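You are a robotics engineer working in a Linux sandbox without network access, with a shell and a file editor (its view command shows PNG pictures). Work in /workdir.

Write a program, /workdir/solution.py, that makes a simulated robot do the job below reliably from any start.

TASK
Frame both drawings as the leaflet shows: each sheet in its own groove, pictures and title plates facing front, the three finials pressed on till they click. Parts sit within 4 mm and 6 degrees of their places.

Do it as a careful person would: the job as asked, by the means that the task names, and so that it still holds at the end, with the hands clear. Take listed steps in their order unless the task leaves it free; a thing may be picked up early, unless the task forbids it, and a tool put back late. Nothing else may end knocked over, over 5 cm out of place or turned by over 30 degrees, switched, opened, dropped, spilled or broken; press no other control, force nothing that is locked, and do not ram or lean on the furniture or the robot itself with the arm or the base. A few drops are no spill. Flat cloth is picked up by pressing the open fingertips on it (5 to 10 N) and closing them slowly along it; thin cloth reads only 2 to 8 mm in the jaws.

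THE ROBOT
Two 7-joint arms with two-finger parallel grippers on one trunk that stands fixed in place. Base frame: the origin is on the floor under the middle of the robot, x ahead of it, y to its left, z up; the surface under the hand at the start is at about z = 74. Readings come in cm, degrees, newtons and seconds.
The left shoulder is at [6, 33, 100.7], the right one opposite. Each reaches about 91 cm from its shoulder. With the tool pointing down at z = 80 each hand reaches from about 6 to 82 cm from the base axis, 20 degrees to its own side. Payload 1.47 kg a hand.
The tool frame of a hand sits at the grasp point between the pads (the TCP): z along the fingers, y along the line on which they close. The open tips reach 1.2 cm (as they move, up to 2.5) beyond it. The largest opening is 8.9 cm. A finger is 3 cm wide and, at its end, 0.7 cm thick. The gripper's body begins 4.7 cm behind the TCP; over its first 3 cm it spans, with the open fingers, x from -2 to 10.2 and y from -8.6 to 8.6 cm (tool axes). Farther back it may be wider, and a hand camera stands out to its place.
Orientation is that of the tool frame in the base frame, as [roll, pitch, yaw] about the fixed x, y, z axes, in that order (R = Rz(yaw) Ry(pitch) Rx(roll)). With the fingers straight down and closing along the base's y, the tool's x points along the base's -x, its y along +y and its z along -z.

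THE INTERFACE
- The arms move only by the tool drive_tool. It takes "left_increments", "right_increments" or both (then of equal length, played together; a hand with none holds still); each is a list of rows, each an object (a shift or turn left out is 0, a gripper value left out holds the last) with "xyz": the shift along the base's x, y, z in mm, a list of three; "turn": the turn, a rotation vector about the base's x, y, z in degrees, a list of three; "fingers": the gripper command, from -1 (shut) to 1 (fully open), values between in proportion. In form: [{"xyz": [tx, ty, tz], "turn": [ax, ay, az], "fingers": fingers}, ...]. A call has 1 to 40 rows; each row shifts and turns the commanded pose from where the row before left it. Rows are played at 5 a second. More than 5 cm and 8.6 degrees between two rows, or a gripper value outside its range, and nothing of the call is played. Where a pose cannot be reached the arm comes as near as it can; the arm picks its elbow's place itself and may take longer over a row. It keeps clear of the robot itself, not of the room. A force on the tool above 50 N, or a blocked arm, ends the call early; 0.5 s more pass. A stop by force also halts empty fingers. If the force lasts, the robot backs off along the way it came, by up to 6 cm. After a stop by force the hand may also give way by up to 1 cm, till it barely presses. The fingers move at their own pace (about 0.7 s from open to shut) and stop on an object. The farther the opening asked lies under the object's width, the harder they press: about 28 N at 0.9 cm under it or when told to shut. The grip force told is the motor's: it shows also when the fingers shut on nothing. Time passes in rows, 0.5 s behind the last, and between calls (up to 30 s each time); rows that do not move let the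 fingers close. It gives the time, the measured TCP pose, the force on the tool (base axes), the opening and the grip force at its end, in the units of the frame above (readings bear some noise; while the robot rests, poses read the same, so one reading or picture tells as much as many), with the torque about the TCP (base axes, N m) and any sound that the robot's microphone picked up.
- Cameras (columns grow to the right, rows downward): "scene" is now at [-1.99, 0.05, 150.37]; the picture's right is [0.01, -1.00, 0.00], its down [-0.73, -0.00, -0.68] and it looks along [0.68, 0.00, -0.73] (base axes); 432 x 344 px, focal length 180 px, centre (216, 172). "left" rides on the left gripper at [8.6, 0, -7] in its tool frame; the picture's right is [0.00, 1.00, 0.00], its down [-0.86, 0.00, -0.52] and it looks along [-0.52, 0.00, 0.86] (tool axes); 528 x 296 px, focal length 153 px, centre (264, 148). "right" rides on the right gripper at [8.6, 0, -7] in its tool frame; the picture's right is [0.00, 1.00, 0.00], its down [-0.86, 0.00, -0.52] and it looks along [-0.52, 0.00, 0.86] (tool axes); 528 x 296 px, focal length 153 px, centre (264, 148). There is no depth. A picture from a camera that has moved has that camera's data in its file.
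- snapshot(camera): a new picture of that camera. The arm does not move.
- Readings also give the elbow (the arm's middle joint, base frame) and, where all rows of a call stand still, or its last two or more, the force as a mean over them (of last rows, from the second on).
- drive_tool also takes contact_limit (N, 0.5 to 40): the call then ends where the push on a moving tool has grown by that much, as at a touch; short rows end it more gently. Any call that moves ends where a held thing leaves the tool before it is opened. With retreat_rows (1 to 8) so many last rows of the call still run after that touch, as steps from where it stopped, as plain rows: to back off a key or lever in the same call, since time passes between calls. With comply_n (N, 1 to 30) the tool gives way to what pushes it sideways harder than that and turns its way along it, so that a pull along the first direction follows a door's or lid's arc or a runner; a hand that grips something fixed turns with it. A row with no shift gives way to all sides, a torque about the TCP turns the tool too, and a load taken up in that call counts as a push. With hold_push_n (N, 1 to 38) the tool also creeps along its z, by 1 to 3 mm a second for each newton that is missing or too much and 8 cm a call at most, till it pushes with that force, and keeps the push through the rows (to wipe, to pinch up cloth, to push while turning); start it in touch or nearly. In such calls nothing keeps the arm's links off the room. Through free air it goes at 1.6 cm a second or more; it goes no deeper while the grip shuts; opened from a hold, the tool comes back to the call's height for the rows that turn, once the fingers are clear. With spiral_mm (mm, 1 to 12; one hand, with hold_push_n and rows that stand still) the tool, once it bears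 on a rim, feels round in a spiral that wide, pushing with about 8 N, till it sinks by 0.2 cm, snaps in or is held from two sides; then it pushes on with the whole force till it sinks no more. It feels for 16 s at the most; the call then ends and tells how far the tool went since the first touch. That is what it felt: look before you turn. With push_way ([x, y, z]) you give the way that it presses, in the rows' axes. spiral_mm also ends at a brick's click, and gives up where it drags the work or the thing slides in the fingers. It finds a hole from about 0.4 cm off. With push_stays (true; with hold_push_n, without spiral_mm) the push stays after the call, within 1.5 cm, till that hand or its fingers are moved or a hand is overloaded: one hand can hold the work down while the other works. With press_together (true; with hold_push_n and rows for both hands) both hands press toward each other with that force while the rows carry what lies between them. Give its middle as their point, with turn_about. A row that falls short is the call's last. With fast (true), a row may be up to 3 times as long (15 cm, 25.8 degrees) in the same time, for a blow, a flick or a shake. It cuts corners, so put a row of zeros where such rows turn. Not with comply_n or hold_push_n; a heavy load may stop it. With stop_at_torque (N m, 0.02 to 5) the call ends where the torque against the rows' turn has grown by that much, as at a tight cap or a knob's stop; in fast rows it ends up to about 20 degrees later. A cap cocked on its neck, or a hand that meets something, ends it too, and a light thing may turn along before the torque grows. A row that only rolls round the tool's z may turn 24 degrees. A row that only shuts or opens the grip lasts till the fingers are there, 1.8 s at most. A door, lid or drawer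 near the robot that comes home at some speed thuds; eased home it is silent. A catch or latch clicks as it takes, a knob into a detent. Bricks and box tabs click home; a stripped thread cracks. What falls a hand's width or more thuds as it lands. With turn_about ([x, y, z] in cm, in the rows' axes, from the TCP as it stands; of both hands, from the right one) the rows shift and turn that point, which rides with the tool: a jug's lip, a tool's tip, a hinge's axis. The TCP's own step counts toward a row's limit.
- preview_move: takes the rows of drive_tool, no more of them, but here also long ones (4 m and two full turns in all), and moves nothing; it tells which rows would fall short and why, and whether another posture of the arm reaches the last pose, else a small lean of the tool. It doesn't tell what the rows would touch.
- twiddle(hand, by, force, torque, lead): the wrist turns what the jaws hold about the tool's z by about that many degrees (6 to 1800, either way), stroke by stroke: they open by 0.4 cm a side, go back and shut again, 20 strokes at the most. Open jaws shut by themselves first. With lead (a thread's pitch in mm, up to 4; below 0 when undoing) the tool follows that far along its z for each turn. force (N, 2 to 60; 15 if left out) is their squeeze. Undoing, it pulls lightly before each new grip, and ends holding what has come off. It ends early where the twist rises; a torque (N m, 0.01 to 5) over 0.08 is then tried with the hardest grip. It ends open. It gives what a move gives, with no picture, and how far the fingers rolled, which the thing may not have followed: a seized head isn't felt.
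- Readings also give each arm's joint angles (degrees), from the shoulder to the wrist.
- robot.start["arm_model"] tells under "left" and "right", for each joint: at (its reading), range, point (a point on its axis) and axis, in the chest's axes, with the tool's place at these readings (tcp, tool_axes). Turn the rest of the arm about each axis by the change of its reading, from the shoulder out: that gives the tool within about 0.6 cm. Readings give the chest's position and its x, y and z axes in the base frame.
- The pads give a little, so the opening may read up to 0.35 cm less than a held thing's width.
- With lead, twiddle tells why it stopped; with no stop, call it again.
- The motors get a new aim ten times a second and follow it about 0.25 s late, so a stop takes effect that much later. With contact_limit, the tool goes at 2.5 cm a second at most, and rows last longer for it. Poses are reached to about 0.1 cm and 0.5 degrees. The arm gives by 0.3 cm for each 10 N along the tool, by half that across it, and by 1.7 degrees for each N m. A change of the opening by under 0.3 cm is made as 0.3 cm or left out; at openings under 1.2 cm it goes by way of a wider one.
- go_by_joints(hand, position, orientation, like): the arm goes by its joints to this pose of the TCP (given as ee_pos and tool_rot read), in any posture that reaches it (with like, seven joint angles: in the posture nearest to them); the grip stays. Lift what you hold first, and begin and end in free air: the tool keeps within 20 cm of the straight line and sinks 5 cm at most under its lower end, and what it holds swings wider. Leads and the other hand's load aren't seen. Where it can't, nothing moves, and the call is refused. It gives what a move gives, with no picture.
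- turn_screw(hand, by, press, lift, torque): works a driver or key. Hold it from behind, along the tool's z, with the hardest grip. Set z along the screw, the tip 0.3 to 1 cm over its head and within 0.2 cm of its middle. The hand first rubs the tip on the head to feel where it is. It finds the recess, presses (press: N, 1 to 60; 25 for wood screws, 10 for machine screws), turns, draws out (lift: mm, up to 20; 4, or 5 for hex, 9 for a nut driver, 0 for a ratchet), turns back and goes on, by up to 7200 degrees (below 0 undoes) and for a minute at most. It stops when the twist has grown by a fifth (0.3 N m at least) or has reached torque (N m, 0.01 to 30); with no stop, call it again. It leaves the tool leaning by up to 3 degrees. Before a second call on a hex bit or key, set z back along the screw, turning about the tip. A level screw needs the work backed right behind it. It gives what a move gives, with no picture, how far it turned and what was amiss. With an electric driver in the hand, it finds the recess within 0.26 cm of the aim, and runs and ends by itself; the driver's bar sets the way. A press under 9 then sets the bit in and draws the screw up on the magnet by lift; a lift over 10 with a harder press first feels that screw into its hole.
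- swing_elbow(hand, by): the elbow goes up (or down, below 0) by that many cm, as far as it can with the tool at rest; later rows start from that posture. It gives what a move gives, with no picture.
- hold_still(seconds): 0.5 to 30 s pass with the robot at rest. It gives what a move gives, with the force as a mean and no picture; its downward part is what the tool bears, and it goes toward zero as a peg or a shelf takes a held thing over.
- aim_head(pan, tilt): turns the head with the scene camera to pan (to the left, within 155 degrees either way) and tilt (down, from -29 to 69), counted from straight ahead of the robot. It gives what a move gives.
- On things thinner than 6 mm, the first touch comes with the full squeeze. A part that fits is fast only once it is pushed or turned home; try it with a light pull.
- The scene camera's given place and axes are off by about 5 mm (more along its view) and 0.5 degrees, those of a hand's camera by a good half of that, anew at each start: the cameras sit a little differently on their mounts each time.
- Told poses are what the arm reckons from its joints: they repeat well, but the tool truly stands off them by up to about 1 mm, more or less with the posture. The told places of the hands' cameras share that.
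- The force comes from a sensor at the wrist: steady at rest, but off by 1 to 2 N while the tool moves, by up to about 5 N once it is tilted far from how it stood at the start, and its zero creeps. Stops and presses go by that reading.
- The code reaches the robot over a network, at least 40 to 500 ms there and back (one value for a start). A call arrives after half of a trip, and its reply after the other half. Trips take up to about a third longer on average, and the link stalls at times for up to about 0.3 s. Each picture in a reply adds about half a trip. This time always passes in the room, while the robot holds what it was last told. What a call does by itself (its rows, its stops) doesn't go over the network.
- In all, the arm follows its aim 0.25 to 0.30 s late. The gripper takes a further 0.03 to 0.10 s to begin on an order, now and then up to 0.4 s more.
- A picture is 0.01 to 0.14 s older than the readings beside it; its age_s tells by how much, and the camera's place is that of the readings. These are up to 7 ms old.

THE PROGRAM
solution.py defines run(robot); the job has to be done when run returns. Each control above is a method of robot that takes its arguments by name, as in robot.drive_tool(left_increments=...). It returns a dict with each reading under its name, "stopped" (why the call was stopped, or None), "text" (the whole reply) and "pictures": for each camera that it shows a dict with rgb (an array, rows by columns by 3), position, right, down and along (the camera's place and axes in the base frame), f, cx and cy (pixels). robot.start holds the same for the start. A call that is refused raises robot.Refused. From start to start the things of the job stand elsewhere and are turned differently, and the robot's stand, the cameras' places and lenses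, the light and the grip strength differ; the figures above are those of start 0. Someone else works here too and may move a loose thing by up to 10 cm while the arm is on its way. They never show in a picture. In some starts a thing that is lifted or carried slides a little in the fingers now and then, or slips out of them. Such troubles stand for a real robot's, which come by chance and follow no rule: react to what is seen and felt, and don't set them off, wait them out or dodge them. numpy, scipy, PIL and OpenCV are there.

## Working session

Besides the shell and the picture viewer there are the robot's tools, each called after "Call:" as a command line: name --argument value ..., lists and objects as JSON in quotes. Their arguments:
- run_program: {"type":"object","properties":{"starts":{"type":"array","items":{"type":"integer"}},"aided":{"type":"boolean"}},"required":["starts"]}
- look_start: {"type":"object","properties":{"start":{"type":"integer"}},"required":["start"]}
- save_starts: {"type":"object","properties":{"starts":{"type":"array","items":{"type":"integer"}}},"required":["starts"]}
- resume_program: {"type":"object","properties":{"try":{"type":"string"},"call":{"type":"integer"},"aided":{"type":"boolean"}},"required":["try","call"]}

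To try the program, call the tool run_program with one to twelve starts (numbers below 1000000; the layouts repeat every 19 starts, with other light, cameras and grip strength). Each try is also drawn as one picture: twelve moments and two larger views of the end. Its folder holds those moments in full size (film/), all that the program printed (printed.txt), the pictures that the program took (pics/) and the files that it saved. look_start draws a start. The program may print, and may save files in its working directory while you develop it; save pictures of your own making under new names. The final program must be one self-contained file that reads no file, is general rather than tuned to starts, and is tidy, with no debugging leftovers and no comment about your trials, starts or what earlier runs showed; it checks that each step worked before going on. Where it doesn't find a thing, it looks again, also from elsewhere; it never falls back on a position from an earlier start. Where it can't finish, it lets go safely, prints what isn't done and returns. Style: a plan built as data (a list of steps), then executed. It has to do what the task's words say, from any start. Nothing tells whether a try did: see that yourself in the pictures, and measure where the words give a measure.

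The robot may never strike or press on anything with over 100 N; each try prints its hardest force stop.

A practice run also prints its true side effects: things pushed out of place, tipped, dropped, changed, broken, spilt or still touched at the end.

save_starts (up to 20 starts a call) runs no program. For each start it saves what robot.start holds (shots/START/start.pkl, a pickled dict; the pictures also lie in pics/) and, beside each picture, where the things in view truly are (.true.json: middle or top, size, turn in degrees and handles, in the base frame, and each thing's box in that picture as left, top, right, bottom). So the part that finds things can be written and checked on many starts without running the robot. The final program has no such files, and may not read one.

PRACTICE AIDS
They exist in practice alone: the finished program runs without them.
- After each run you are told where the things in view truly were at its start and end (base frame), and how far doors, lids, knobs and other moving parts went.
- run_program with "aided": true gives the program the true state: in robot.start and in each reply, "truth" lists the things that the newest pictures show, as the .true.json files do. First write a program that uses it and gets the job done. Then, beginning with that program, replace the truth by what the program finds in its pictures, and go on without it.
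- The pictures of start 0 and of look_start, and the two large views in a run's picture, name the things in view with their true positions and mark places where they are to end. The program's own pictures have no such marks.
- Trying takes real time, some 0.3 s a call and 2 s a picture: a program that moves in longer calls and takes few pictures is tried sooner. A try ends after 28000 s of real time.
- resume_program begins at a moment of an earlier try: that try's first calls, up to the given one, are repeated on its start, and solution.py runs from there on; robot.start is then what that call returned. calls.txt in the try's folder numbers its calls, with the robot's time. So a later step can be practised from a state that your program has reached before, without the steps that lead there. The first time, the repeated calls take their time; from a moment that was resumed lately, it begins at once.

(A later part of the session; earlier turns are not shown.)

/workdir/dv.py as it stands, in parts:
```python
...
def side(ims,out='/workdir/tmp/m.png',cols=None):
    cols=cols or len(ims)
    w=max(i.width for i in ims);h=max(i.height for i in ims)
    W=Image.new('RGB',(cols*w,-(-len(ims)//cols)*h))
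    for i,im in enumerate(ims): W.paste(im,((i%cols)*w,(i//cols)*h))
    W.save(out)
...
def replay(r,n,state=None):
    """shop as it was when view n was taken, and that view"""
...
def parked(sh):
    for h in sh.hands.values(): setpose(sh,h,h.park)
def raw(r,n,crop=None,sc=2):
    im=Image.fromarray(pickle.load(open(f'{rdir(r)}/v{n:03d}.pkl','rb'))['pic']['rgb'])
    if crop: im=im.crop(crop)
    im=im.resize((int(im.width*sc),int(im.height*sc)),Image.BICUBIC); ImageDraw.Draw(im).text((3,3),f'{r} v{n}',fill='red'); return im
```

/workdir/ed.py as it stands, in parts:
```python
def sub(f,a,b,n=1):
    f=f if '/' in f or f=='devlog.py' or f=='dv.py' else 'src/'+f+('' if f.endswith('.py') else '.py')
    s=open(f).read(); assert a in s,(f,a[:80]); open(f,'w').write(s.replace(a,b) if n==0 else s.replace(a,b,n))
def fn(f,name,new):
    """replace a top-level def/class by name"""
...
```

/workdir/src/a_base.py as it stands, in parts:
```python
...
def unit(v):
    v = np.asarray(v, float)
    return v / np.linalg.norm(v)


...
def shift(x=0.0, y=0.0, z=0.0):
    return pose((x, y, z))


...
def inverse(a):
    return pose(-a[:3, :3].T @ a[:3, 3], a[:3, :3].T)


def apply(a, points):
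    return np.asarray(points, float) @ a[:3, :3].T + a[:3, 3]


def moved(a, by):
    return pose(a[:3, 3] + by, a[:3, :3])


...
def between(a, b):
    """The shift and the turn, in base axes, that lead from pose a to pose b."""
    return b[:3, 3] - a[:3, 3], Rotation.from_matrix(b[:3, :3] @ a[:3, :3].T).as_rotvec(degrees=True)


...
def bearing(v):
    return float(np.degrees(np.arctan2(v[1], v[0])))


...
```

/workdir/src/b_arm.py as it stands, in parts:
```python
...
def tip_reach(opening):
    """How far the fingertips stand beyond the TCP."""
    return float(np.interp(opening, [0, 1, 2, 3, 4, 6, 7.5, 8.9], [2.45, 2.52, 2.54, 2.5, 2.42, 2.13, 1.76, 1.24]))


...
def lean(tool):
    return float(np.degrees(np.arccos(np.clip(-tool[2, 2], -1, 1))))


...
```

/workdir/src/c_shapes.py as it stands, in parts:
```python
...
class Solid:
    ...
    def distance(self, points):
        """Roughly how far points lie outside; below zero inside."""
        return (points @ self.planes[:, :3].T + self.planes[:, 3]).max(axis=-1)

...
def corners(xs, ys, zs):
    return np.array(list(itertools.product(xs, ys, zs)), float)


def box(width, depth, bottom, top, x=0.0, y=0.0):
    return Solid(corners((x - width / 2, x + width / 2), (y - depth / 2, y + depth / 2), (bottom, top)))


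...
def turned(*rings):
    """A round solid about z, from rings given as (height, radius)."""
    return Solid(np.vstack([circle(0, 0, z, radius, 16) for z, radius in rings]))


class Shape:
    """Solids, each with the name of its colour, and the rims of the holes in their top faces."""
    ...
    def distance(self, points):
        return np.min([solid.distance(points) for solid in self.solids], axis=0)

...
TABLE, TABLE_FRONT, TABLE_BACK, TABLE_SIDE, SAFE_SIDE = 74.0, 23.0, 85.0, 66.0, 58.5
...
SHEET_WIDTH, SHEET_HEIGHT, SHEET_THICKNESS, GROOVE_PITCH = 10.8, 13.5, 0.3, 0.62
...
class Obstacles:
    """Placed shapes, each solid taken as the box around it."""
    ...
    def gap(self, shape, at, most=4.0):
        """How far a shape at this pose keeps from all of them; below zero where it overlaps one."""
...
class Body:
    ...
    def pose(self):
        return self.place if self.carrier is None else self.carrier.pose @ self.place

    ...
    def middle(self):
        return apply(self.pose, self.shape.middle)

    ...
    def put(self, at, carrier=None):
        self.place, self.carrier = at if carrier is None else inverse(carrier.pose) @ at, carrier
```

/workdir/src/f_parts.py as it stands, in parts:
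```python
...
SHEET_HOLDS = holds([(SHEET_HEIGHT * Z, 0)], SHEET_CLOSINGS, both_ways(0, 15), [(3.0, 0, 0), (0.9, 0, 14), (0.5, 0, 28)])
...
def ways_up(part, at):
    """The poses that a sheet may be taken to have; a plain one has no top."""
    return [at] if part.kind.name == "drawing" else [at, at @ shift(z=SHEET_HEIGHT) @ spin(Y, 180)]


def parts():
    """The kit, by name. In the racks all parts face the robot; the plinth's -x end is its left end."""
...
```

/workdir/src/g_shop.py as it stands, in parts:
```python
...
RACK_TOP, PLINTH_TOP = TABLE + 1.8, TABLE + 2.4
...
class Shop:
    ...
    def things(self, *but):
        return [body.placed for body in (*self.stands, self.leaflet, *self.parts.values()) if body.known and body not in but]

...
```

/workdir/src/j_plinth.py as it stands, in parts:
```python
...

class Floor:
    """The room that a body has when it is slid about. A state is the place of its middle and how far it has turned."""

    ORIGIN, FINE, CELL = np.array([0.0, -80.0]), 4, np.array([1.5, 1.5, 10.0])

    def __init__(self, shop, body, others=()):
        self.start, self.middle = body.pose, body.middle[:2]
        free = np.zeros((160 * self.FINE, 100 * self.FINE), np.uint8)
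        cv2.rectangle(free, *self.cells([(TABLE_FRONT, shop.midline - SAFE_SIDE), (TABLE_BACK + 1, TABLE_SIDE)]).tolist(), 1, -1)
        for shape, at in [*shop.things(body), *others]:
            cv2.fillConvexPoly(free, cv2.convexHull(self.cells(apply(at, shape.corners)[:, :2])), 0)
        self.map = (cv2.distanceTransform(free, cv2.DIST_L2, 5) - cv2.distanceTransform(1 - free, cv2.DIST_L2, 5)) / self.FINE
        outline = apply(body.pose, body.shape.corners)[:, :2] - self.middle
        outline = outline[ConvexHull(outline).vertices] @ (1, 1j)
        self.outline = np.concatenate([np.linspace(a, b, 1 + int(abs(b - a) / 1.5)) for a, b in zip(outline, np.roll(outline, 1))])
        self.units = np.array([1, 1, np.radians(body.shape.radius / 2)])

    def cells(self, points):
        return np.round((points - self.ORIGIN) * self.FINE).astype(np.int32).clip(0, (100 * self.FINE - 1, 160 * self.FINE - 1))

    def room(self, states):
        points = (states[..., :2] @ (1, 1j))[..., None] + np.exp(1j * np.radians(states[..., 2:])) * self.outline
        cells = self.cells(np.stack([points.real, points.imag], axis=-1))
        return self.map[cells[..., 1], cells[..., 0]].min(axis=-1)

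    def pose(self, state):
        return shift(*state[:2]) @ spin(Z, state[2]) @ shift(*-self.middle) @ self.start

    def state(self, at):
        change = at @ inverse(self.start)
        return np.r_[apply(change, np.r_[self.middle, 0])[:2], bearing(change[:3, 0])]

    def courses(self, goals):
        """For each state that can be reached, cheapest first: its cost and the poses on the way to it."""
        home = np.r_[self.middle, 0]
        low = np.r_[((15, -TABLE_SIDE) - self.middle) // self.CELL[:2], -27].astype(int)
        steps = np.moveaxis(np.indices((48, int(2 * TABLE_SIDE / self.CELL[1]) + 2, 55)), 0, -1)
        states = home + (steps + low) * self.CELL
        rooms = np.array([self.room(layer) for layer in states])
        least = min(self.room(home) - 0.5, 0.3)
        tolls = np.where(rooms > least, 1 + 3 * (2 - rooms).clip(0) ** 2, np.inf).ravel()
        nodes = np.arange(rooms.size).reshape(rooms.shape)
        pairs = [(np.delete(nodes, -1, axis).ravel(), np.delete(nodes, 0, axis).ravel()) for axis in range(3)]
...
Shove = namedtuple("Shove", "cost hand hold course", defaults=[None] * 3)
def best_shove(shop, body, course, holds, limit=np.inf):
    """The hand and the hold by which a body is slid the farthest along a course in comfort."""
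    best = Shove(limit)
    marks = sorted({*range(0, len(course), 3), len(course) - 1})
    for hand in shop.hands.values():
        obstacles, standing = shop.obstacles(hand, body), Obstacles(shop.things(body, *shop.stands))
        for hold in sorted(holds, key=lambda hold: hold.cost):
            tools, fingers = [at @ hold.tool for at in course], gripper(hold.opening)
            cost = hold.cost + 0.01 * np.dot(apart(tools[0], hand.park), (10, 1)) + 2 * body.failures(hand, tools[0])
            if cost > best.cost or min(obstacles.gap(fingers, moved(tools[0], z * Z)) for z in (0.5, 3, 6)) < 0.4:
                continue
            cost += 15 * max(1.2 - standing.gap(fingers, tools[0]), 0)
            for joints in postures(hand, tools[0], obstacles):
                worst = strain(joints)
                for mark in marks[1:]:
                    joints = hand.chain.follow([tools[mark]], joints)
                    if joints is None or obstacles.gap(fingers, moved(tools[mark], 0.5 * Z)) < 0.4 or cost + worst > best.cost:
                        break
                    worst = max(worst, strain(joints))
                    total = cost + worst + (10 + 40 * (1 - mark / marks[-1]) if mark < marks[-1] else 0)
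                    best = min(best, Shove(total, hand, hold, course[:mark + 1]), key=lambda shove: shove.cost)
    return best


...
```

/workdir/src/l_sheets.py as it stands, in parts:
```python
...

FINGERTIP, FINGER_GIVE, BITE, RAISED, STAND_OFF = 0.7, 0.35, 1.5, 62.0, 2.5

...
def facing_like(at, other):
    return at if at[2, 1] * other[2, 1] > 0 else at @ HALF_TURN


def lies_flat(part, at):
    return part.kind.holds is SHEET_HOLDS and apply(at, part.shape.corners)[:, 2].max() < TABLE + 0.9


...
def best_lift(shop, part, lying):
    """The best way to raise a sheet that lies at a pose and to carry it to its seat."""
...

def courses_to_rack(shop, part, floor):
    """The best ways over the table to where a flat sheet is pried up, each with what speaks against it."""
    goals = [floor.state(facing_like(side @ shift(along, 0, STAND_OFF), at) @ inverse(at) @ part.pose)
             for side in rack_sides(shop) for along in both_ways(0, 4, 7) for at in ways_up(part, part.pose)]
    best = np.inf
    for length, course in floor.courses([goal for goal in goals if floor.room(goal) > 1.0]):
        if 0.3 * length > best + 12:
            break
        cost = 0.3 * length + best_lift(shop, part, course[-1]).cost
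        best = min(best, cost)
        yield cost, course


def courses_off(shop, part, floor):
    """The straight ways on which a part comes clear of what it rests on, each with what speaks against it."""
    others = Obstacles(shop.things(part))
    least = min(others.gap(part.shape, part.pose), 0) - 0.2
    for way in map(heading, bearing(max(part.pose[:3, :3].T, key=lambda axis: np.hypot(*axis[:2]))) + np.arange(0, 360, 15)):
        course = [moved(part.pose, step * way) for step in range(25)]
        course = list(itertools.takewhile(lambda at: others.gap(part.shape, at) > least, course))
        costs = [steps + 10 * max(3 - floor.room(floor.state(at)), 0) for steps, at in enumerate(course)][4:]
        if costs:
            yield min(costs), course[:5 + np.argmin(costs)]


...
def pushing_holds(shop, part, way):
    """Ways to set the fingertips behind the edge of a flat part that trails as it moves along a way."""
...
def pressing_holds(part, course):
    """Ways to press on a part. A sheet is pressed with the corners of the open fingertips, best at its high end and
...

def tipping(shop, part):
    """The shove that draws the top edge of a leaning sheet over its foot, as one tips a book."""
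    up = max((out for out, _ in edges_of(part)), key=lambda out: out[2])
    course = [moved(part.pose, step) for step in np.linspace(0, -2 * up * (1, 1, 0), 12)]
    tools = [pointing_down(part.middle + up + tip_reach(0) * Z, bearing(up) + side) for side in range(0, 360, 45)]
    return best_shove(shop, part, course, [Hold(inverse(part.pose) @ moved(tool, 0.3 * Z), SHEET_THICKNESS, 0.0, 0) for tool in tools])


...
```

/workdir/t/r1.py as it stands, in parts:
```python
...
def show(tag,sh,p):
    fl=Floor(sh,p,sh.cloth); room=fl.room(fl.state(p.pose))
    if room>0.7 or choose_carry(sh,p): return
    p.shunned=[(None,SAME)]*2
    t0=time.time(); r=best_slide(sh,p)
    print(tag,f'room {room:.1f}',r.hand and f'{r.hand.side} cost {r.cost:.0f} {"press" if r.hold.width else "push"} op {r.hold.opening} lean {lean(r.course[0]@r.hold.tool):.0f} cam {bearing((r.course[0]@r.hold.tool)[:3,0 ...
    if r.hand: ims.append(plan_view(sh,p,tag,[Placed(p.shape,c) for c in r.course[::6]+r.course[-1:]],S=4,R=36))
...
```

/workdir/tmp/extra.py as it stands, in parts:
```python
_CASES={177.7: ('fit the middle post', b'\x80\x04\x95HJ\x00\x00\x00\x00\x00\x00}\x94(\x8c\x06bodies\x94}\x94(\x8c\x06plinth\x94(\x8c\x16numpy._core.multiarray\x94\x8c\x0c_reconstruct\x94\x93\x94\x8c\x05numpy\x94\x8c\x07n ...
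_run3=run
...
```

```bash
cd /workdir && cat > t/map.py <<'E'
def topmap(sh,extra=(),sc=6,box=(15,95,-10,75),label=''):
    x0,x1,y0,y1=box
    im=Image.new('RGB',(int((y1-y0)*sc),int((x1-x0)*sc)),'white'); D=ImageDraw.Draw(im)
    px=lambda p:((y1-p[1])*sc,(x1-p[0])*sc)
    def poly(pts,**k):
        pts=np.array(pts)[:,:2]; D.polygon([px(p) for p in pts[ConvexHull(pts,qhull_options='QJ').vertices]],**k)
    for x in range(20,95,10): D.line([px((x,y0)),px((x,y1))],fill=(225,225,225)); D.text(px((x,y1)),str(x),fill='black')
    for y in range(-70,75,10): D.line([px((x0,y)),px((x1,y))],fill=(225,225,225)); D.text(px((x1,y)),str(y),fill='black')
    poly(corners((TABLE_FRONT,TABLE_BACK),(sh.midline-SAFE_SIDE,TABLE_SIDE),[0]),outline='gray')
    for s,a in sh.cloth: poly(apply(a,s.corners),fill=(150,170,255))
    for s,a in sh.things(): poly(apply(a,s.corners),outline='brown')
    for s,a,c in extra: poly(apply(a,s.corners),outline=c)
    D.text((5,20),label,fill='red'); return im
E
./py - <<'E'
from dv import *
exec(open('t/map.py').read())
ims=[]
for r,ns,name in (('066_start97',(75,79,84),'left pane'),('066_start103',(46,49,52),'left backing')):
    for n in ns:
        sh,v=replay(r,n); p=sh.parts[name]; ims.append(topmap(sh,[(p.shape,p.pose,'red')] if p.known else [],sc=5,label=f'{r} v{n}'))
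side(ims,cols=3)
side([raw('066_start97',n,sc=1.2) for n in (73,79,84)]+[raw('066_start103',n,sc=1.2) for n in (45,49,52)],out='tmp/m2.png',cols=3)
E
sed -n 322,336p src/i_find.py
```

```text
        part.place, part.carrier = part.home, shop.racks[part.side]
    scene, views = find_stands(shop), {}
    for side, hand in shop.hands.items():
        views[side] = [shop.look(side)] + overview(shop, hand, shop.racks[side].pose[:3, 3], (90, 45, 0, -60))
        park(shop, hand)
        if len(views[side]) < 4:
            raise Trouble(f"the {side} rack could not be looked over")
        learn_mount(shop, views[side][1:], [shop.racks[side], shop.plinth])
    learn_mount(shop, [scene], shop.stands, trusted=True)
    shop.leaflet.put(shift(max(body.middle[0] for body in shop.racks.values()) + 15.7, shop.midline, TABLE) @ spin(Y, 30) @ spin(Z, -90))
    spots = shop.spots(2.0) + Z
    blue = Evidence([scene] + views["left"] + views["right"], "cloth", shop.things()).at(spots) > 0.6
    shop.cloth = [Placed(TUFT, pose(spot)) for spot in spots[blue]]
    gone = [part for part in shop.parts.values() if presence(shop, part, views[part.side][1:], part.pose) < 0.45]
    for part in shop.parts.values():
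```

View /workdir/tmp/m.png

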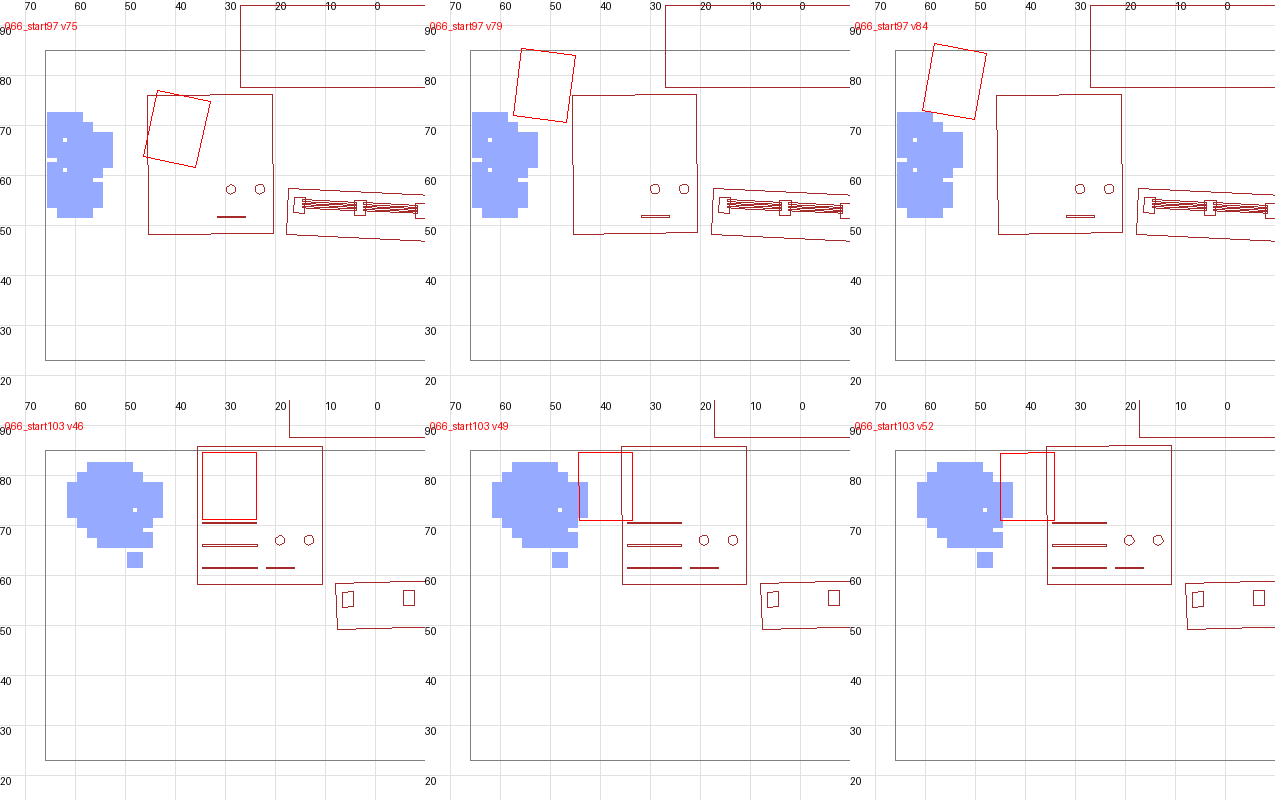

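View /workdir/tmp/m2.png

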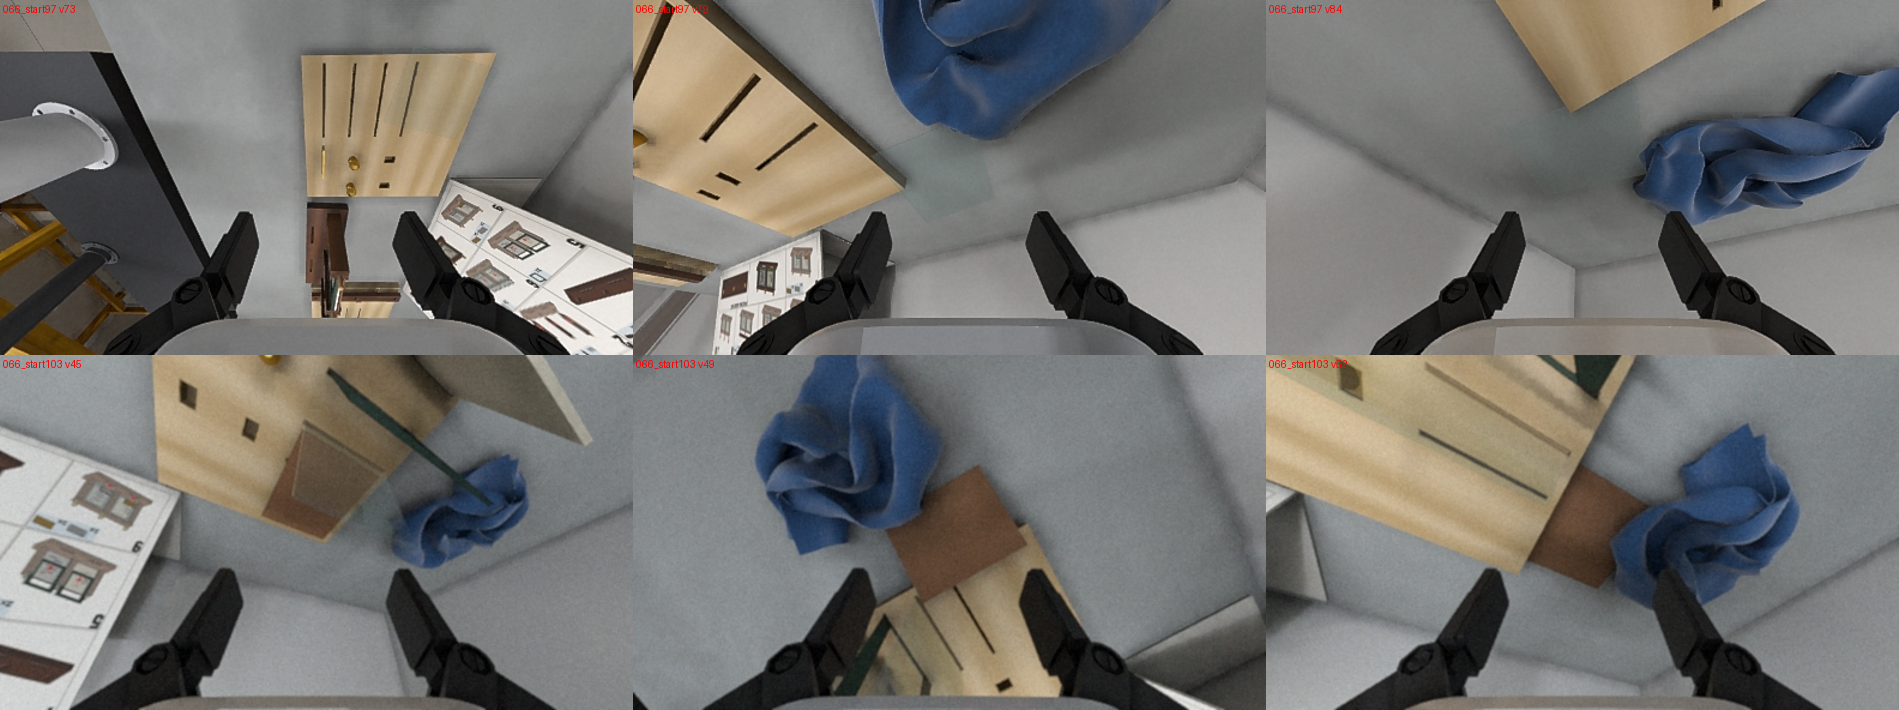

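```bash
cd /workdir && cat > t/drops.py <<'E'
import glob,re,sys
for d in sorted(glob.glob('/workdir/runs/0[3-9]*')):
    try: L=open(d+'/log.txt').read().split('\n')
    except: continue
    if not any(l.startswith('STEP find') for l in L): continue
    step=None
    for i,l in enumerate(L):
        if l.startswith('STEP'): step=l[5:]
        if ('the held thi' in l or l.startswith('RELEASED')) and re.search('backing|drawing|mount|pane',step or ''):
            if 'the held thi' in l and any(x.startswith('RELEASED') for x in L[i:i+4]): continue
            if 'the held thi' in l and not any('REGAIN' in x for x in L[i:i+5]): continue
            h=None; o=[]
            for x in L[i+1:]:
                if x.startswith(('DONE','FAILED')): o.append(x.split()[0]); break
                if x.startswith(' hunt') and not o: h=re.sub(r'\s+',' ',x.split(' [',1)[1].rsplit('[',1)[0])
                if x.startswith(' inspect') and 'True' in x and not o: o.append('I')
                if x.startswith(' choose_carry') and 'False [' != x[14:21]: o.append('pry' if 'op 4.0' in x else 'scoop' if 'LIFT' in x else 'stop' if ' True ' in x else 'C')
                if x.startswith(' best_slide'): o.append('P' if 'press' in x else 'u' if 'push' in x else '-')
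            print(d.split('/')[-1].replace('start',''),'F' if l.startswith('REL') else 'N',step[8:].replace('left ','l').replace('right ','r'),h,' '.join(o)[:60])
E
python3 t/drops.py | cut -c1-150; grep -c "the held thi" runs/0{50,55,63,66}*/log.txt | grep -v ":0" | wc -l
```

```text
036_42 N lmount c200 58.44 38.78 81.98] up [ 0.03 -0.37 0.93]  I C DONE
036_54 N lbacking c106 54.43 0.14 83.14] up [0. 0. 1.]  I DONE
039_47 F rbacking c220 64.12 -9.38 75.59] up [ 0.02 0.98 -0.19]  I FAILED
039_47 F ldrawing c597 70.06 1.32 74.81] up [-0. 1. 0.09]  I FAILED
039_47 F rdrawing c628  48.98 -39.63 75.39] up [ 0.18 0.98 -0.01]  I DONE
039_47 F lpane c800 55.17 4.02 83.16] up [ 0. -0. 1.]  I FAILED
039_47 F rpane c832 55.05 -8.5 83.24] up [ 0. -0. 1.]  I FAILED
039_48 F rbacking c126  77.15 -32.82 76.01] up [-0. 1. -0.]  I FAILED
039_48 F rpane c284 55.36 -2.52 83.2 ] up [ 0. -0. 1.]  I FAILED
039_49 F ldrawing c189 62.78 22.34 78.34] up [-0. 0.94 -0.33]  I FAILED
039_49 F lmount c325 50.65 29.07 75.62] up [ 0.04 0.98 -0.21]  I FAILED
039_49 F rpane c404 55.44 -3.54 83.13] up [-0. -0.08 1. ]  I FAILED
039_50 F rdrawing c168  44.61 -40.34 75.41] up [-0. 0.99 0.17]  I FAILED
039_50 F lpane c691 52.4 3.19 83.08] up [ 0. -0.08 1. ]  I FAILED
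039_51 F rbacking c141  64.94 -37.3 81.9 ] up [0.12 0. 0.99]  I C DONE
039_51 F ldrawing c185 54.76 28.77 82.54] up [-0. 0.24 0.97]  I C FAILED
039_51 F rdrawing c417  44.19 -37.84 75.42] up [0. 0.98 0.17]  I DONE
039_51 F lmount c680 55.71 34.08 81.26] up [-0. 0.05 1. ]  I C DONE
039_52 F rdrawing c160 82.15 -5.75 79.39] up [-1. -0. -0.]  FAILED
039_52 F lpane c598 51.56 4.17 83.01] up [ 0.02 -0.09 1. ]  I FAILED
039_53 F rmount c201  48.79 -40.31 75.98] up [-0. 1. 0.]  I FAILED
039_53 F lpane c545 52.13 4.96 83.13] up [ 0. -0. 1.]  I FAILED
039_53 F rpane c577  48.79 -52.38 75.22] up [ 0.01 -0.99 -0.14]  I DONE
039_56 F lbacking c108 62.55 38.96 81.96] up [-0. 0.36 0.93]  I FAILED
039_56 F ldrawing c179 52.56 23.59 81.2 ] up [-1. 0. 0.]  I stop FAILED
039_56 F lmount c260 49.12 38.95 75.97] up [-0. 1. 0.]  I FAILED
039_57 N lbacking c112 68.5 39.29 82.13] up [-0.04 0.22 0.98]  I C DONE
039_57 N rbacking c169  69.64 -33.07 81.28] up [-0. 0.04 1. ]  I C DONE
039_57 F rdrawing c237  47.41 -16. 76.6 ] up [ 0.06 -0.96 -0.29]  I FAILED
039_57 F lmount c716 60.74 39.09 81.09] up [ 0. -0.04 1. ]  I C DONE
039_57 F lpane c786 56.01 8. 83.12] up [-0. 0.05 1. ]  I FAILED
039_57 F rpane c818 54.31 -3.35 83.16] up [-0. -0. 1.]  I DONE
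039_58 F lbacking c126 63.81 -7.32 74.16] up [0. 1. 0.]  I DONE
039_58 F rbacking c206 71.75 -6.36 74.16] up [-0. 1. -0.]  I DONE
039_58 F rpane c388  54.01 -13.25 83.13] up [-0.98 -0.19 -0.06]  I FAILED
050_59 N rbacking c343  49.19 -38.16 78.79] up [-0.9 0.43 0. ]  I stop FAILED
050_65 N rmount c206  66.03 -42.86 81.46] up [0. 0.01 1. ]  I C DONE
050_65 N rpane c270  66.5 -50.89 75.77] up [ 0.18 -0.98 -0.08]  I u u u P P DONE
055_75 N rbacking c144  62.31 -35.01 81.84] up [ 0. -0.38 0.93]  I - FAILED
055_77 N rmount c237  56.22 -42.96 81.29] up [ 0. -0.04 -1. ]  I C DONE
055_80 N lpane c296 58.96 40.08 75.76] up [-0. -1. 0.01]  FAILED
066_103 N lbacking c134 72.19 29.47 80.39] up [ 0.04 -0.5 -0.86]  I P u u u u P u u u u P u u P u P u FAILED
066_97 N lpane c265 69.22 39.65 75.98] up [-0. -1. 0.]  I u u scoop u u u u u u u u u u u u u u FAILED
25
```

```bash
cd /workdir && sed -n '/^class Obstacles/,/^TABLE/p' src/c_shapes.py; sed -n '/^def rack/,/^def /p' src/c_shapes.py | head -24; cat ed.py; sed -n '/^def inspect/,/^def /p' src/i_find.py
```

```text
class Obstacles:
    """Placed shapes, each solid taken as the box around it."""

    def __init__(self, things):
        self.frames = np.array([at @ pose((s.low + s.high) / 2) for shape, at in things for s in shape.solids])
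        self.halves = np.array([(s.high - s.low) / 2 for shape, _ in things for s in shape.solids])

    def gap(self, shape, at, most=4.0):
        """How far a shape at this pose keeps from all of them; below zero where it overlaps one."""
        local = inverse(at) @ self.frames
        outside = np.abs(np.einsum("mji,mj->mi", local[:, :3, :3], shape.middle - local[:, :3, 3])) - self.halves
        near = np.linalg.norm(outside.clip(0), axis=1) < shape.radius + most
        if not near.any():
            return most
        lumps, normals = shape.bulk
        sides, middles = local[near, :3, :3].transpose(0, 2, 1), local[near, :3, 3]
        crossed = np.cross(sides[:, :, None], np.eye(3)).reshape(-1, 9, 3) + 1e-6
        axes = np.concatenate([sides, crossed, np.broadcast_to(normals, (len(sides),) + normals.shape)], axis=1)
        axes = axes / np.linalg.norm(axes, axis=2, keepdims=True)
        extent = (np.abs(axes @ sides.transpose(0, 2, 1)) * self.halves[near, None]).sum(axis=2)
        spans = (lumps @ axes.reshape(-1, 3).T - np.einsum("maj,mj->ma", axes, middles).ravel())
        apartness = np.maximum(spans.min(axis=1), -spans.max(axis=1)).reshape(-1, *extent.shape) - extent
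        return min(most, float(apartness.max(axis=2).min()))


class Body:
    """A thing of the job. Its place is kept relative to what carries it: another body, a hand or nothing."""

    def __init__(self, name, shape, place=None, carrier=None):
        self.name, self.shape, self.place, self.carrier = name, shape, place, carrier
        self.shunned = []

    @property
    def known(self):
        return self.place is not None and getattr(self.carrier, "known", True)

    @property
    def pose(self):
        return self.place if self.carrier is None else self.carrier.pose @ self.place

    @property
    def middle(self):
        return apply(self.pose, self.shape.middle)

    @property
    def placed(self):
        return Placed(self.shape, self.pose)

    def failures(self, hand, tool):
        """The cost of a tool pose that has been tried on it in vain."""
        return 15 * sum(one is hand and np.dot(apart(tool, bad), (1, 0.1)) < 1.2 for one, bad in self.shunned)

    def put(self, at, carrier=None):
        self.place, self.carrier = at if carrier is None else inverse(carrier.pose) @ at, carrier
def rack(sign):
    slots = [oblong(x, 6 * sign, 0, 0.4, 11.0) for x in SHEET_SLOTS.values()]
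    return Shape(("beech", box(27.7, 24.9, -1.65, 0)), holes=slots)


@functools.cache
def gripper(opening):
def sub(f,a,b,n=1):
    f=f if '/' in f or f=='devlog.py' or f=='dv.py' else 'src/'+f+('' if f.endswith('.py') else '.py')
    s=open(f).read(); assert a in s,(f,a[:80]); open(f,'w').write(s.replace(a,b) if n==0 else s.replace(a,b,n))
def fn(f,name,new):
    """replace a top-level def/class by name"""
    import re
    f=f if f.startswith('src/') else 'src/'+f+('' if f.endswith('.py') else '.py'); s=open(f).read()
    m=re.search(r'^(def|class) '+name+r'\b.*?(?=^\S|\Z)',s,re.S|re.M); assert m,(f,name)
    end=m.end()
    if s[end:end+1]==')': raise Exception('odd')
    open(f,'w').write((s[:m.start()]+(new.strip('\n')+'\n\n\n' if new else '')+s[end:]).rstrip('\n')+'\n')
def inspect(shop, part):
    """Looks at a loose part from several sides and notes how it lies; tells whether it was there."""
    hand, used = shop.hands_for(part.middle)[0], []
    views = overview(shop, hand, part.middle, (0, 45)) if part.kind.name == "plate" else []
    for count in range(1, 6):
        tool = viewpoint(shop, hand, part, used, 15 + 0.8 * part.shape.radius)
        if tool is None:
            break
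        used.append(tool)
        try:
            travel(shop, hand, tool, FULL_OPENING)
        except Trouble:
            continue
        views.append(shop.look(hand.side))
        if count >= 2 and len(views) >= 2:
            recheck_stands(shop, views, part.middle)
            evidence = Evidence(views, part.shape.colours[0], shop.things(part))
            seen = best_way_round(shop, part, views, evidence, part.pose)
            if seen.merit < 0.72:
                seen = max(seen, hunt(shop, part, views, part.middle, 13), key=lambda one: one.merit)
            if seen.merit > 0.5:
                part.put(right_way_round(shop, part, views, seen.pose, part.pose))
                turned_over = grooves_turned(shop, part, views) if part.kind is END_POST else False
                if turned_over:
                    part.put(part.pose @ HALF_TURN)
                unread = part.faced and part.pose[2, 1] < 0.7 and resemblance(shop, part, views, part.pose) == 0
                if turned_over is not None and seen.merit > 0.8 - 0.05 * count and not (unread and count < 5):
                    part.folds = folds_near(shop, part, views)
                    lodge(shop, part)
                    return True
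    return False


def overview(shop, hand, spot, sides=(0, 45, 90)):
```

```bash
cd /workdir && ./py - <<'E'
from ed import *
s=open('src/j_plinth.py').read()
a=s.index('class Floor:'); b=s.index('    def pose(self, state):')
s=s[:a]+'''class Floor:
    """The room that a body has when it is slid over the table or over a rack. Room taken up by cloth counts
    only by the share `firmness`. A state is the place of the body's middle and how far it has turned."""

    ORIGIN, FINE, CELL = np.array([0.0, -80.0]), 4, np.array([1.5, 1.5, 10.0])

    def __init__(self, shop, body, rack=None, firmness=None):
        self.start, self.middle = body.pose, body.middle[:2]
        table = corners((TABLE_FRONT, TABLE_BACK + (6 if rack else 1)), (shop.midline - SAFE_SIDE, TABLE_SIDE), [TABLE])
        self.map = self.distances(table, shop.things(body, rack))
        if firmness:
            cloth = self.distances(table, shop.cloth)
            self.map = np.minimum(self.map, np.maximum(cloth, 1 + firmness * (cloth - 1)))
        self.footing = self.distances(apply(rack.pose, rack.shape.corners) if rack else table) - 1.5 * bool(rack)
        outline = apply(body.pose, body.shape.corners)[:, :2] - self.middle
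        outline = outline[ConvexHull(outline).vertices] @ (1, 1j)
        self.outline = np.concatenate([np.linspace(a, b, 1 + int(abs(b - a) / 1.5)) for a, b in zip(outline, np.roll(outline, 1))])
        self.units = np.array([1, 1, np.radians(body.shape.radius / 2)])

    def cells(self, points):
        return np.round((points[..., :2] - self.ORIGIN) * self.FINE).astype(np.int32).clip(0, (100 * self.FINE - 1, 160 * self.FINE - 1))

    def distances(self, field, things=()):
        """How far each cell lies inside a field and away from the things in it."""
        free = np.zeros((160 * self.FINE, 100 * self.FINE), np.uint8)
        for points, value in [(field, 1)] + [(apply(at, shape.corners), 0) for shape, at in things]:
            cv2.fillConvexPoly(free, cv2.convexHull(self.cells(points)), value)
        return (cv2.distanceTransform(free, cv2.DIST_L2, 5) - cv2.distanceTransform(1 - free, cv2.DIST_L2, 5)) / self.FINE

    def room(self, states):
        points = (states[..., :2] @ (1, 1j))[..., None] + np.exp(1j * np.radians(states[..., 2:])) * self.outline
        cells, middles = self.cells(np.stack([points.real, points.imag], axis=-1)), self.cells(states)
        return np.minimum(self.map[cells[..., 1], cells[..., 0]].min(axis=-1), self.footing[middles[..., 1], middles[..., 0]])

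'''+s[b:]
open('src/j_plinth.py','w').write(s)
sub('j_plinth','Obstacles(shop.things(body, *shop.stands))','Obstacles(shop.things(body, *shop.stands) + shop.cloth)')
sub('l_sheets','FINGERTIP, FINGER_GIVE, BITE, RAISED, STAND_OFF = 0.7, 0.35, 1.5, 62.0, 2.5','FINGERTIP, FINGER_GIVE, BITE, RAISED, STAND_OFF, JUT = 0.7, 0.35, 1.5, 62.0, 2.5, 3.0')
fn('l_sheets','courses_to_rack','''
def rack_under(shop, part):
    """The rack on which a sheet lies, wholly or in part; or None."""
    if part.kind.holds is SHEET_HOLDS and abs(part.pose[2, 1]) > 0.9 and TABLE + 0.8 < part.middle[2] < RACK_TOP + 0.7:
        return next((rack for rack in shop.racks.values() if Obstacles([rack.placed]).gap(part.shape, part.pose) < 0.4), None)
    return None


def courses_to_edge(shop, part, rack=None):
    """The best ways to where a flat sheet can be raised, each with what speaks against it: on a rack, till its top
    juts out; on the table, till its foot is near a rack."""
    floor, away = Floor(shop, part, rack, 0.1), JUT - SHEET_HEIGHT if rack else STAND_OFF
    goals = [floor.state(facing_like(side @ shift(along, 0, away), at) @ inverse(at) @ part.pose)
             for side in rack_sides(shop) for along in both_ways(0, 4, 7) for at in ways_up(part, part.pose)]
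    best = np.inf
    for length, course in floor.courses([goal for goal in goals if floor.room(goal) > 1.0]):
        if 0.3 * length > best + 12:
            break
        cost = 0.3 * length + best_lift(shop, part, course[-1]).cost
        best = min(best, cost)
        yield cost, course
''')
fn('l_sheets','courses_off','''
def straight_courses(shop, part, rack=None):
    """The straight ways on which a part comes to have more room, on a rack or else on the table, each with what
    speaks against it."""
    floor, others = Floor(shop, part, rack, 1.0), Obstacles(shop.things(part, rack))
    least = min(others.gap(part.shape, part.pose), 0) - 0.2
    wanted = np.clip(floor.room(floor.state(part.pose)) + 0.5, 0.3 if rack else -np.inf, 3)
    for way in map(heading, bearing(max(part.pose[:3, :3].T, key=lambda axis: np.hypot(*axis[:2]))) + np.arange(0, 360, 15)):
        course = [moved(part.pose, step * way) for step in range(25)]
        course = list(itertools.takewhile(lambda at: others.gap(part.shape, at) > least, course))
        rooms = [floor.room(floor.state(at)) for at in course]
        ends = [(steps + 10 * max(3 - room, 0), steps) for steps, room in enumerate(rooms) if steps >= 4 and room >= wanted]
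        if ends:
            yield min(ends)[0], course[:min(ends)[1] + 1]
''')
fn('l_sheets','best_slide','''
def slides(shop, part):
    """The kinds of courses for a part, best first, each with the rack that they lead over."""
    rack, tries = rack_under(shop, part), len(part.shunned)
    if lies_flat(part, part.pose):
        floor = Floor(shop, part)
        if floor.room(floor.state(part.pose)) < (0.7 if tries % 3 == 2 else -1.2):
            yield straight_courses, None
        yield courses_to_edge, None
    if rack and abs(part.pose[2, 1]) > 0.995 and tries < 10:
        yield courses_to_edge, rack
    if rack and tries < 6:
        yield straight_courses, rack
    yield straight_courses, None


def best_slide(shop, part):
    """How best to shift a part: a lying sheet to where it can be raised, a leaning one upright, or else into the open."""
    best = Shove(np.inf)
    if part.kind.holds is SHEET_HOLDS and 0.15 < abs(part.pose[2, 1]) < 0.45 and len(part.shunned) < 4:
        best = tipping(shop, part)
    for courses, rack in slides(shop, part):
        if best.hand is not None:
            break
        for cost, course in sorted(courses(shop, part, rack), key=lambda pair: pair[0]):
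            if cost < best.cost:
                touches = [hold for hold in pressing_holds(part, course) if not rack or backed(rack, hold, course)]
                if part.shape.flat and courses is straight_courses:
                    touches += pushing_holds(shop, part, unit(between(course[0], course[-1])[0]))
                shove = best_shove(shop, part, course, touches, best.cost - cost)
                best = best if shove.hand is None else shove._replace(cost=shove.cost + cost)
    return best
''')
sub('l_sheets','def tipping(shop, part):','''def backed(rack, hold, course):
    """Whether the fingertips stay over the rack as they press."""
    spots = apply(inverse(rack.pose), [apply(at @ hold.tool, tip_reach(hold.opening) * Z) for at in course])
    return rack.shape.distance(spots * (1, 1, 0) - 0.8 * Z).max() < -0.5


def tipping(shop, part):''')
E
grep -n "Floor(" src/*.py; sed -n '/^class Shape/,/^class Obst/p' src/c_shapes.py | grep -n -A8 "def distance"
cat > t/w1.py <<'E'
from dv import *
exec(open('t/map.py').read())
ims=[]
for r,n,name in eval(sys.argv[1]):
    sh,v=replay(r,n); parked(sh); p=sh.parts[name]; t0=time.time()
    s=best_slide(sh,p); ex=[(p.shape,p.pose,'red')]
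    if s.hand:
        ex+=[(p.shape,a,'pink') for a in s.course[2:-1:3]]+[(p.shape,s.course[-1],'green')]+[(Shape(('cloth',box(1,s.hold.opening+1.4,0,1.2))),s.course[k]@s.hold.tool,'black') for k in (0,-1)]
        l=best_lift(sh,p,s.course[-1])
        print(r,n,p.middle,p.pose[2,:3],s.hand.side,f'{s.cost:.0f}','press' if s.hold.width else 'push',s.hold.opening,f'lean {lean(s.course[0]@s.hold.tool):.0f}',len(s.course),'then lift',f'{l.cost:.0f}',l.hand and (l.hand.side,round(lean(l.lift.path[1]))),f'{time.time()-t0:.0f}s')
    else: print(r,n,'none',f'{time.time()-t0:.0f}s')
    ims.append(topmap(sh,ex,sc=4,label=f'{r} v{n}',box=(15,95,-10,75) if p.middle[1]>0 else (15,95,-75,10)))
side(ims,cols=3)
E
./py t/w1.py "[('066_start97',n,'left pane') for n in (75,79,86)]+[('066_start103',n,'left backing') for n in (46,49,52)]"
```

```text
src/j_plinth.py:152:        floor = Floor(shop, shop.plinth)
src/l_sheets.py:152:    floor, away = Floor(shop, part, rack, 0.1), JUT - SHEET_HEIGHT if rack else STAND_OFF
src/l_sheets.py:167:    floor, others = Floor(shop, part, rack, 1.0), Obstacles(shop.things(part, rack))
src/l_sheets.py:248:        floor = Floor(shop, part)
14:    def distance(self, points):
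15-        return np.min([solid.distance(points) for solid in self.solids], axis=0)
16-
17-    @functools.cached_property
18-    def bulk(self):
19-        """For tests of clearance: sixteen corners of each solid, and the directions of all faces."""
20-        lumps = [solid if len(solid.corners) <= 16 else Solid(corners(*zip(solid.low, solid.high))) for solid in self.solids]
21-        normals = np.vstack([solid.planes[:, :3] for solid in lumps])
22-        normals = np.unique((normals * np.sign(normals @ (1, 0.01, 0.1))[:, None]).round(3), axis=0)
066_start97 75 [69.22 39.65 75.98] [-0. -1.  0.] left 56 press 8.9 lean 8 8 then lift 10 ('left', 35) 34s
066_start97 79 [77.92 51.1  75.3 ] [ 0.18 -0.98  0.01] left 73 push 0.0 lean 15 10 then lift inf None 2s
066_start97 86 [74.07 51.31 74.18] [ 0. -1.  0.] left 151 press 8.9 lean 25 71 then lift 15 ('right', 0) 80s
066_start103 46 [77.78 29.07 75.87] [-0.  1. -0.] left 56 push 0.0 lean 0 10 then lift inf None 39s
066_start103 49 [77.68 38.86 75.19] [ 0.19  0.98 -0.01] left 94 push 0.0 lean 15 7 then lift inf None 5s
066_start103 52 [77.67 39.46 74.01] [-0.    1.   -0.01] left 87 press 8.9 lean 8 23 then lift inf None 7s
```

View /workdir/tmp/m.png

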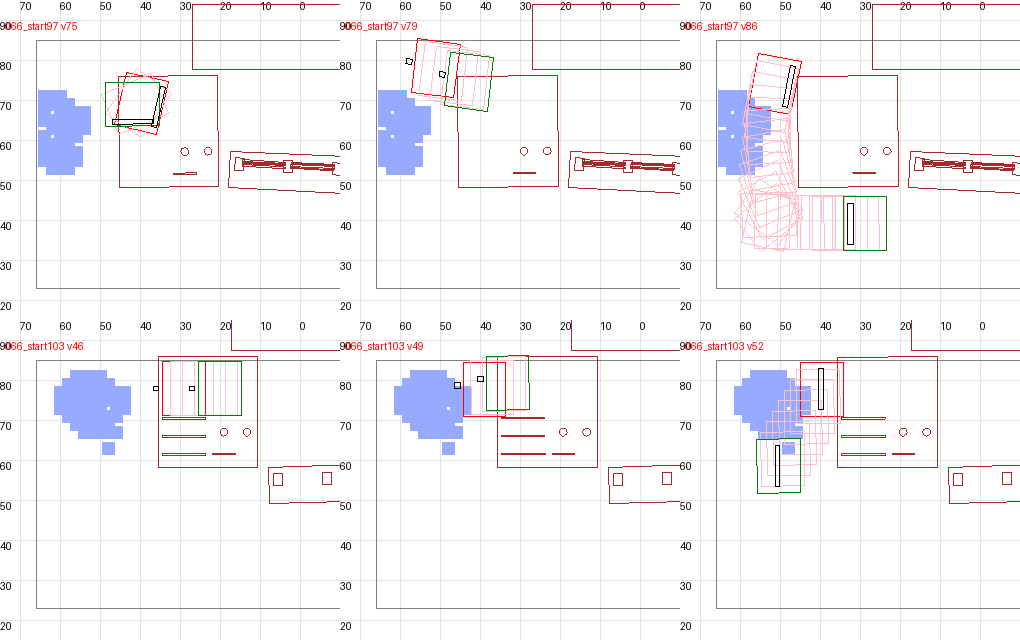

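```bash
cd /workdir && cat > t/w2.py <<'E'
from dv import *
sh,v=replay('066_start103',46); parked(sh); p=sh.parts['left backing']; rk=sh.racks['left']
for dy in (0,-9):
    p.put(moved(p.pose,dy*Y)); print('at',p.middle)
    for cost,course in courses_to_edge(sh,p,rk):
        end=course[-1]; print(f'{cost:.0f}',apply(end,p.shape.middle),round(bearing(end[:3,2])),len(course),end=' ')
        if np.isfinite(cost):
            hs=list(pressing_holds(p,course)); ok=[h for h in hs if backed(rk,h,course)]; s=best_shove(sh,p,course,ok); print(len(hs),len(ok),s.cost,s.hand and (s.hand.side,len(s.course),s.hold.opening,lean(course[0]@s.hold.tool)))
        else: print()
E
./py t/w2.py; sed -n '/^def gripper/,/^def /p' src/c_shapes.py; grep -n "ARM_LENGTH\|WRIST_BACK" src/b_arm.py | head -2
```

```text
at [77.78 29.07 75.87]
inf [81.85 26.87 75.87] -180 6 
inf [81.84 29.87 75.87] -180 6 
inf [78.75 31.89 75.87] 90 16 
inf [79.06 31.56 75.87] -90 15 
inf [82.18 27.19 75.87] 0 21 
inf [82.18 27.19 75.87] 0 21 
inf [82.17 30.19 75.87] 0 21 
inf [82.17 30.19 75.87] 0 21 
inf [79.09 14.16 75.87] -90 24 
inf [78.78 14.49 75.87] 90 25 
inf [79.06 31.56 75.87] -90 28 
inf [76.09 14.15 75.87] -90 25 
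inf [75.78 14.48 75.87] 90 29 
inf [79.09 14.16 75.87] -90 39 
inf [76.09 14.15 75.87] -90 41 
at [77.78 20.07 75.87]
inf [81.85 26.87 75.87] -180 9 
inf [81.84 29.87 75.87] -180 12 
inf [75.78 14.48 75.87] 90 14 
inf [78.78 14.49 75.87] 90 12 
inf [78.75 31.89 75.87] 90 18 
inf [76.09 14.15 75.87] -90 17 
inf [79.09 14.16 75.87] -90 17 
inf [79.06 31.56 75.87] -90 22 
inf [82.18 27.19 75.87] 0 21 
inf [82.18 27.19 75.87] 0 25 
inf [82.17 30.19 75.87] 0 24 
inf [82.17 30.19 75.87] 0 28 
inf [79.06 31.56 75.87] -90 29 
inf [76.09 14.15 75.87] -90 25 
inf [79.09 14.16 75.87] -90 24 
def gripper(opening):
    """The fingers, their links, the body and the camera, in the tool's frame."""
    half, tip = opening / 2, tip_reach(opening)
    solids = []
    for side in (-1, 1):
        solids += [Solid(corners((-1.5, 1.5), (side * half, side * (half + 0.7)), (tip - 3.7, tip))),
                   Solid(corners((-1.5, 1.5), (side * half, side * (half + 1.35)), (tip - 3.7, tip - 1.3))),
                   Solid(np.vstack([corners((-1.5, 1.5), (side * half, side * (half + 2.0)), (tip - 3.5,)),
                                    corners((-1.5, 1.5), (side * 0.3, side * (half / 2 + 5.9)), (-4.7, -6.0))]))]
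    solids += [Solid(np.vstack([corners((-2.3, 2.3), (-4.5, 4.5), (-4.7,)), corners((-3.3, 3.3), (-5.2, 5.2), (-7, -14))])),
               box(2.5, 3.8, -14, -8.5, x=-4.25), box(3.0, 3.0, -10, -6.4, x=9.6), box(8.0, 3.0, -12, -9, x=6)]
    return Shape(*[("black", solid) for solid in solids])


@functools.cache
def limb(length):
7:ARM_LENGTH, WRIST_BACK, WRIST_ASIDE = 63.6, 24.7, 7.6
67:            arm = apply(goal, -WRIST_BACK * Z) - self.points[0]
```

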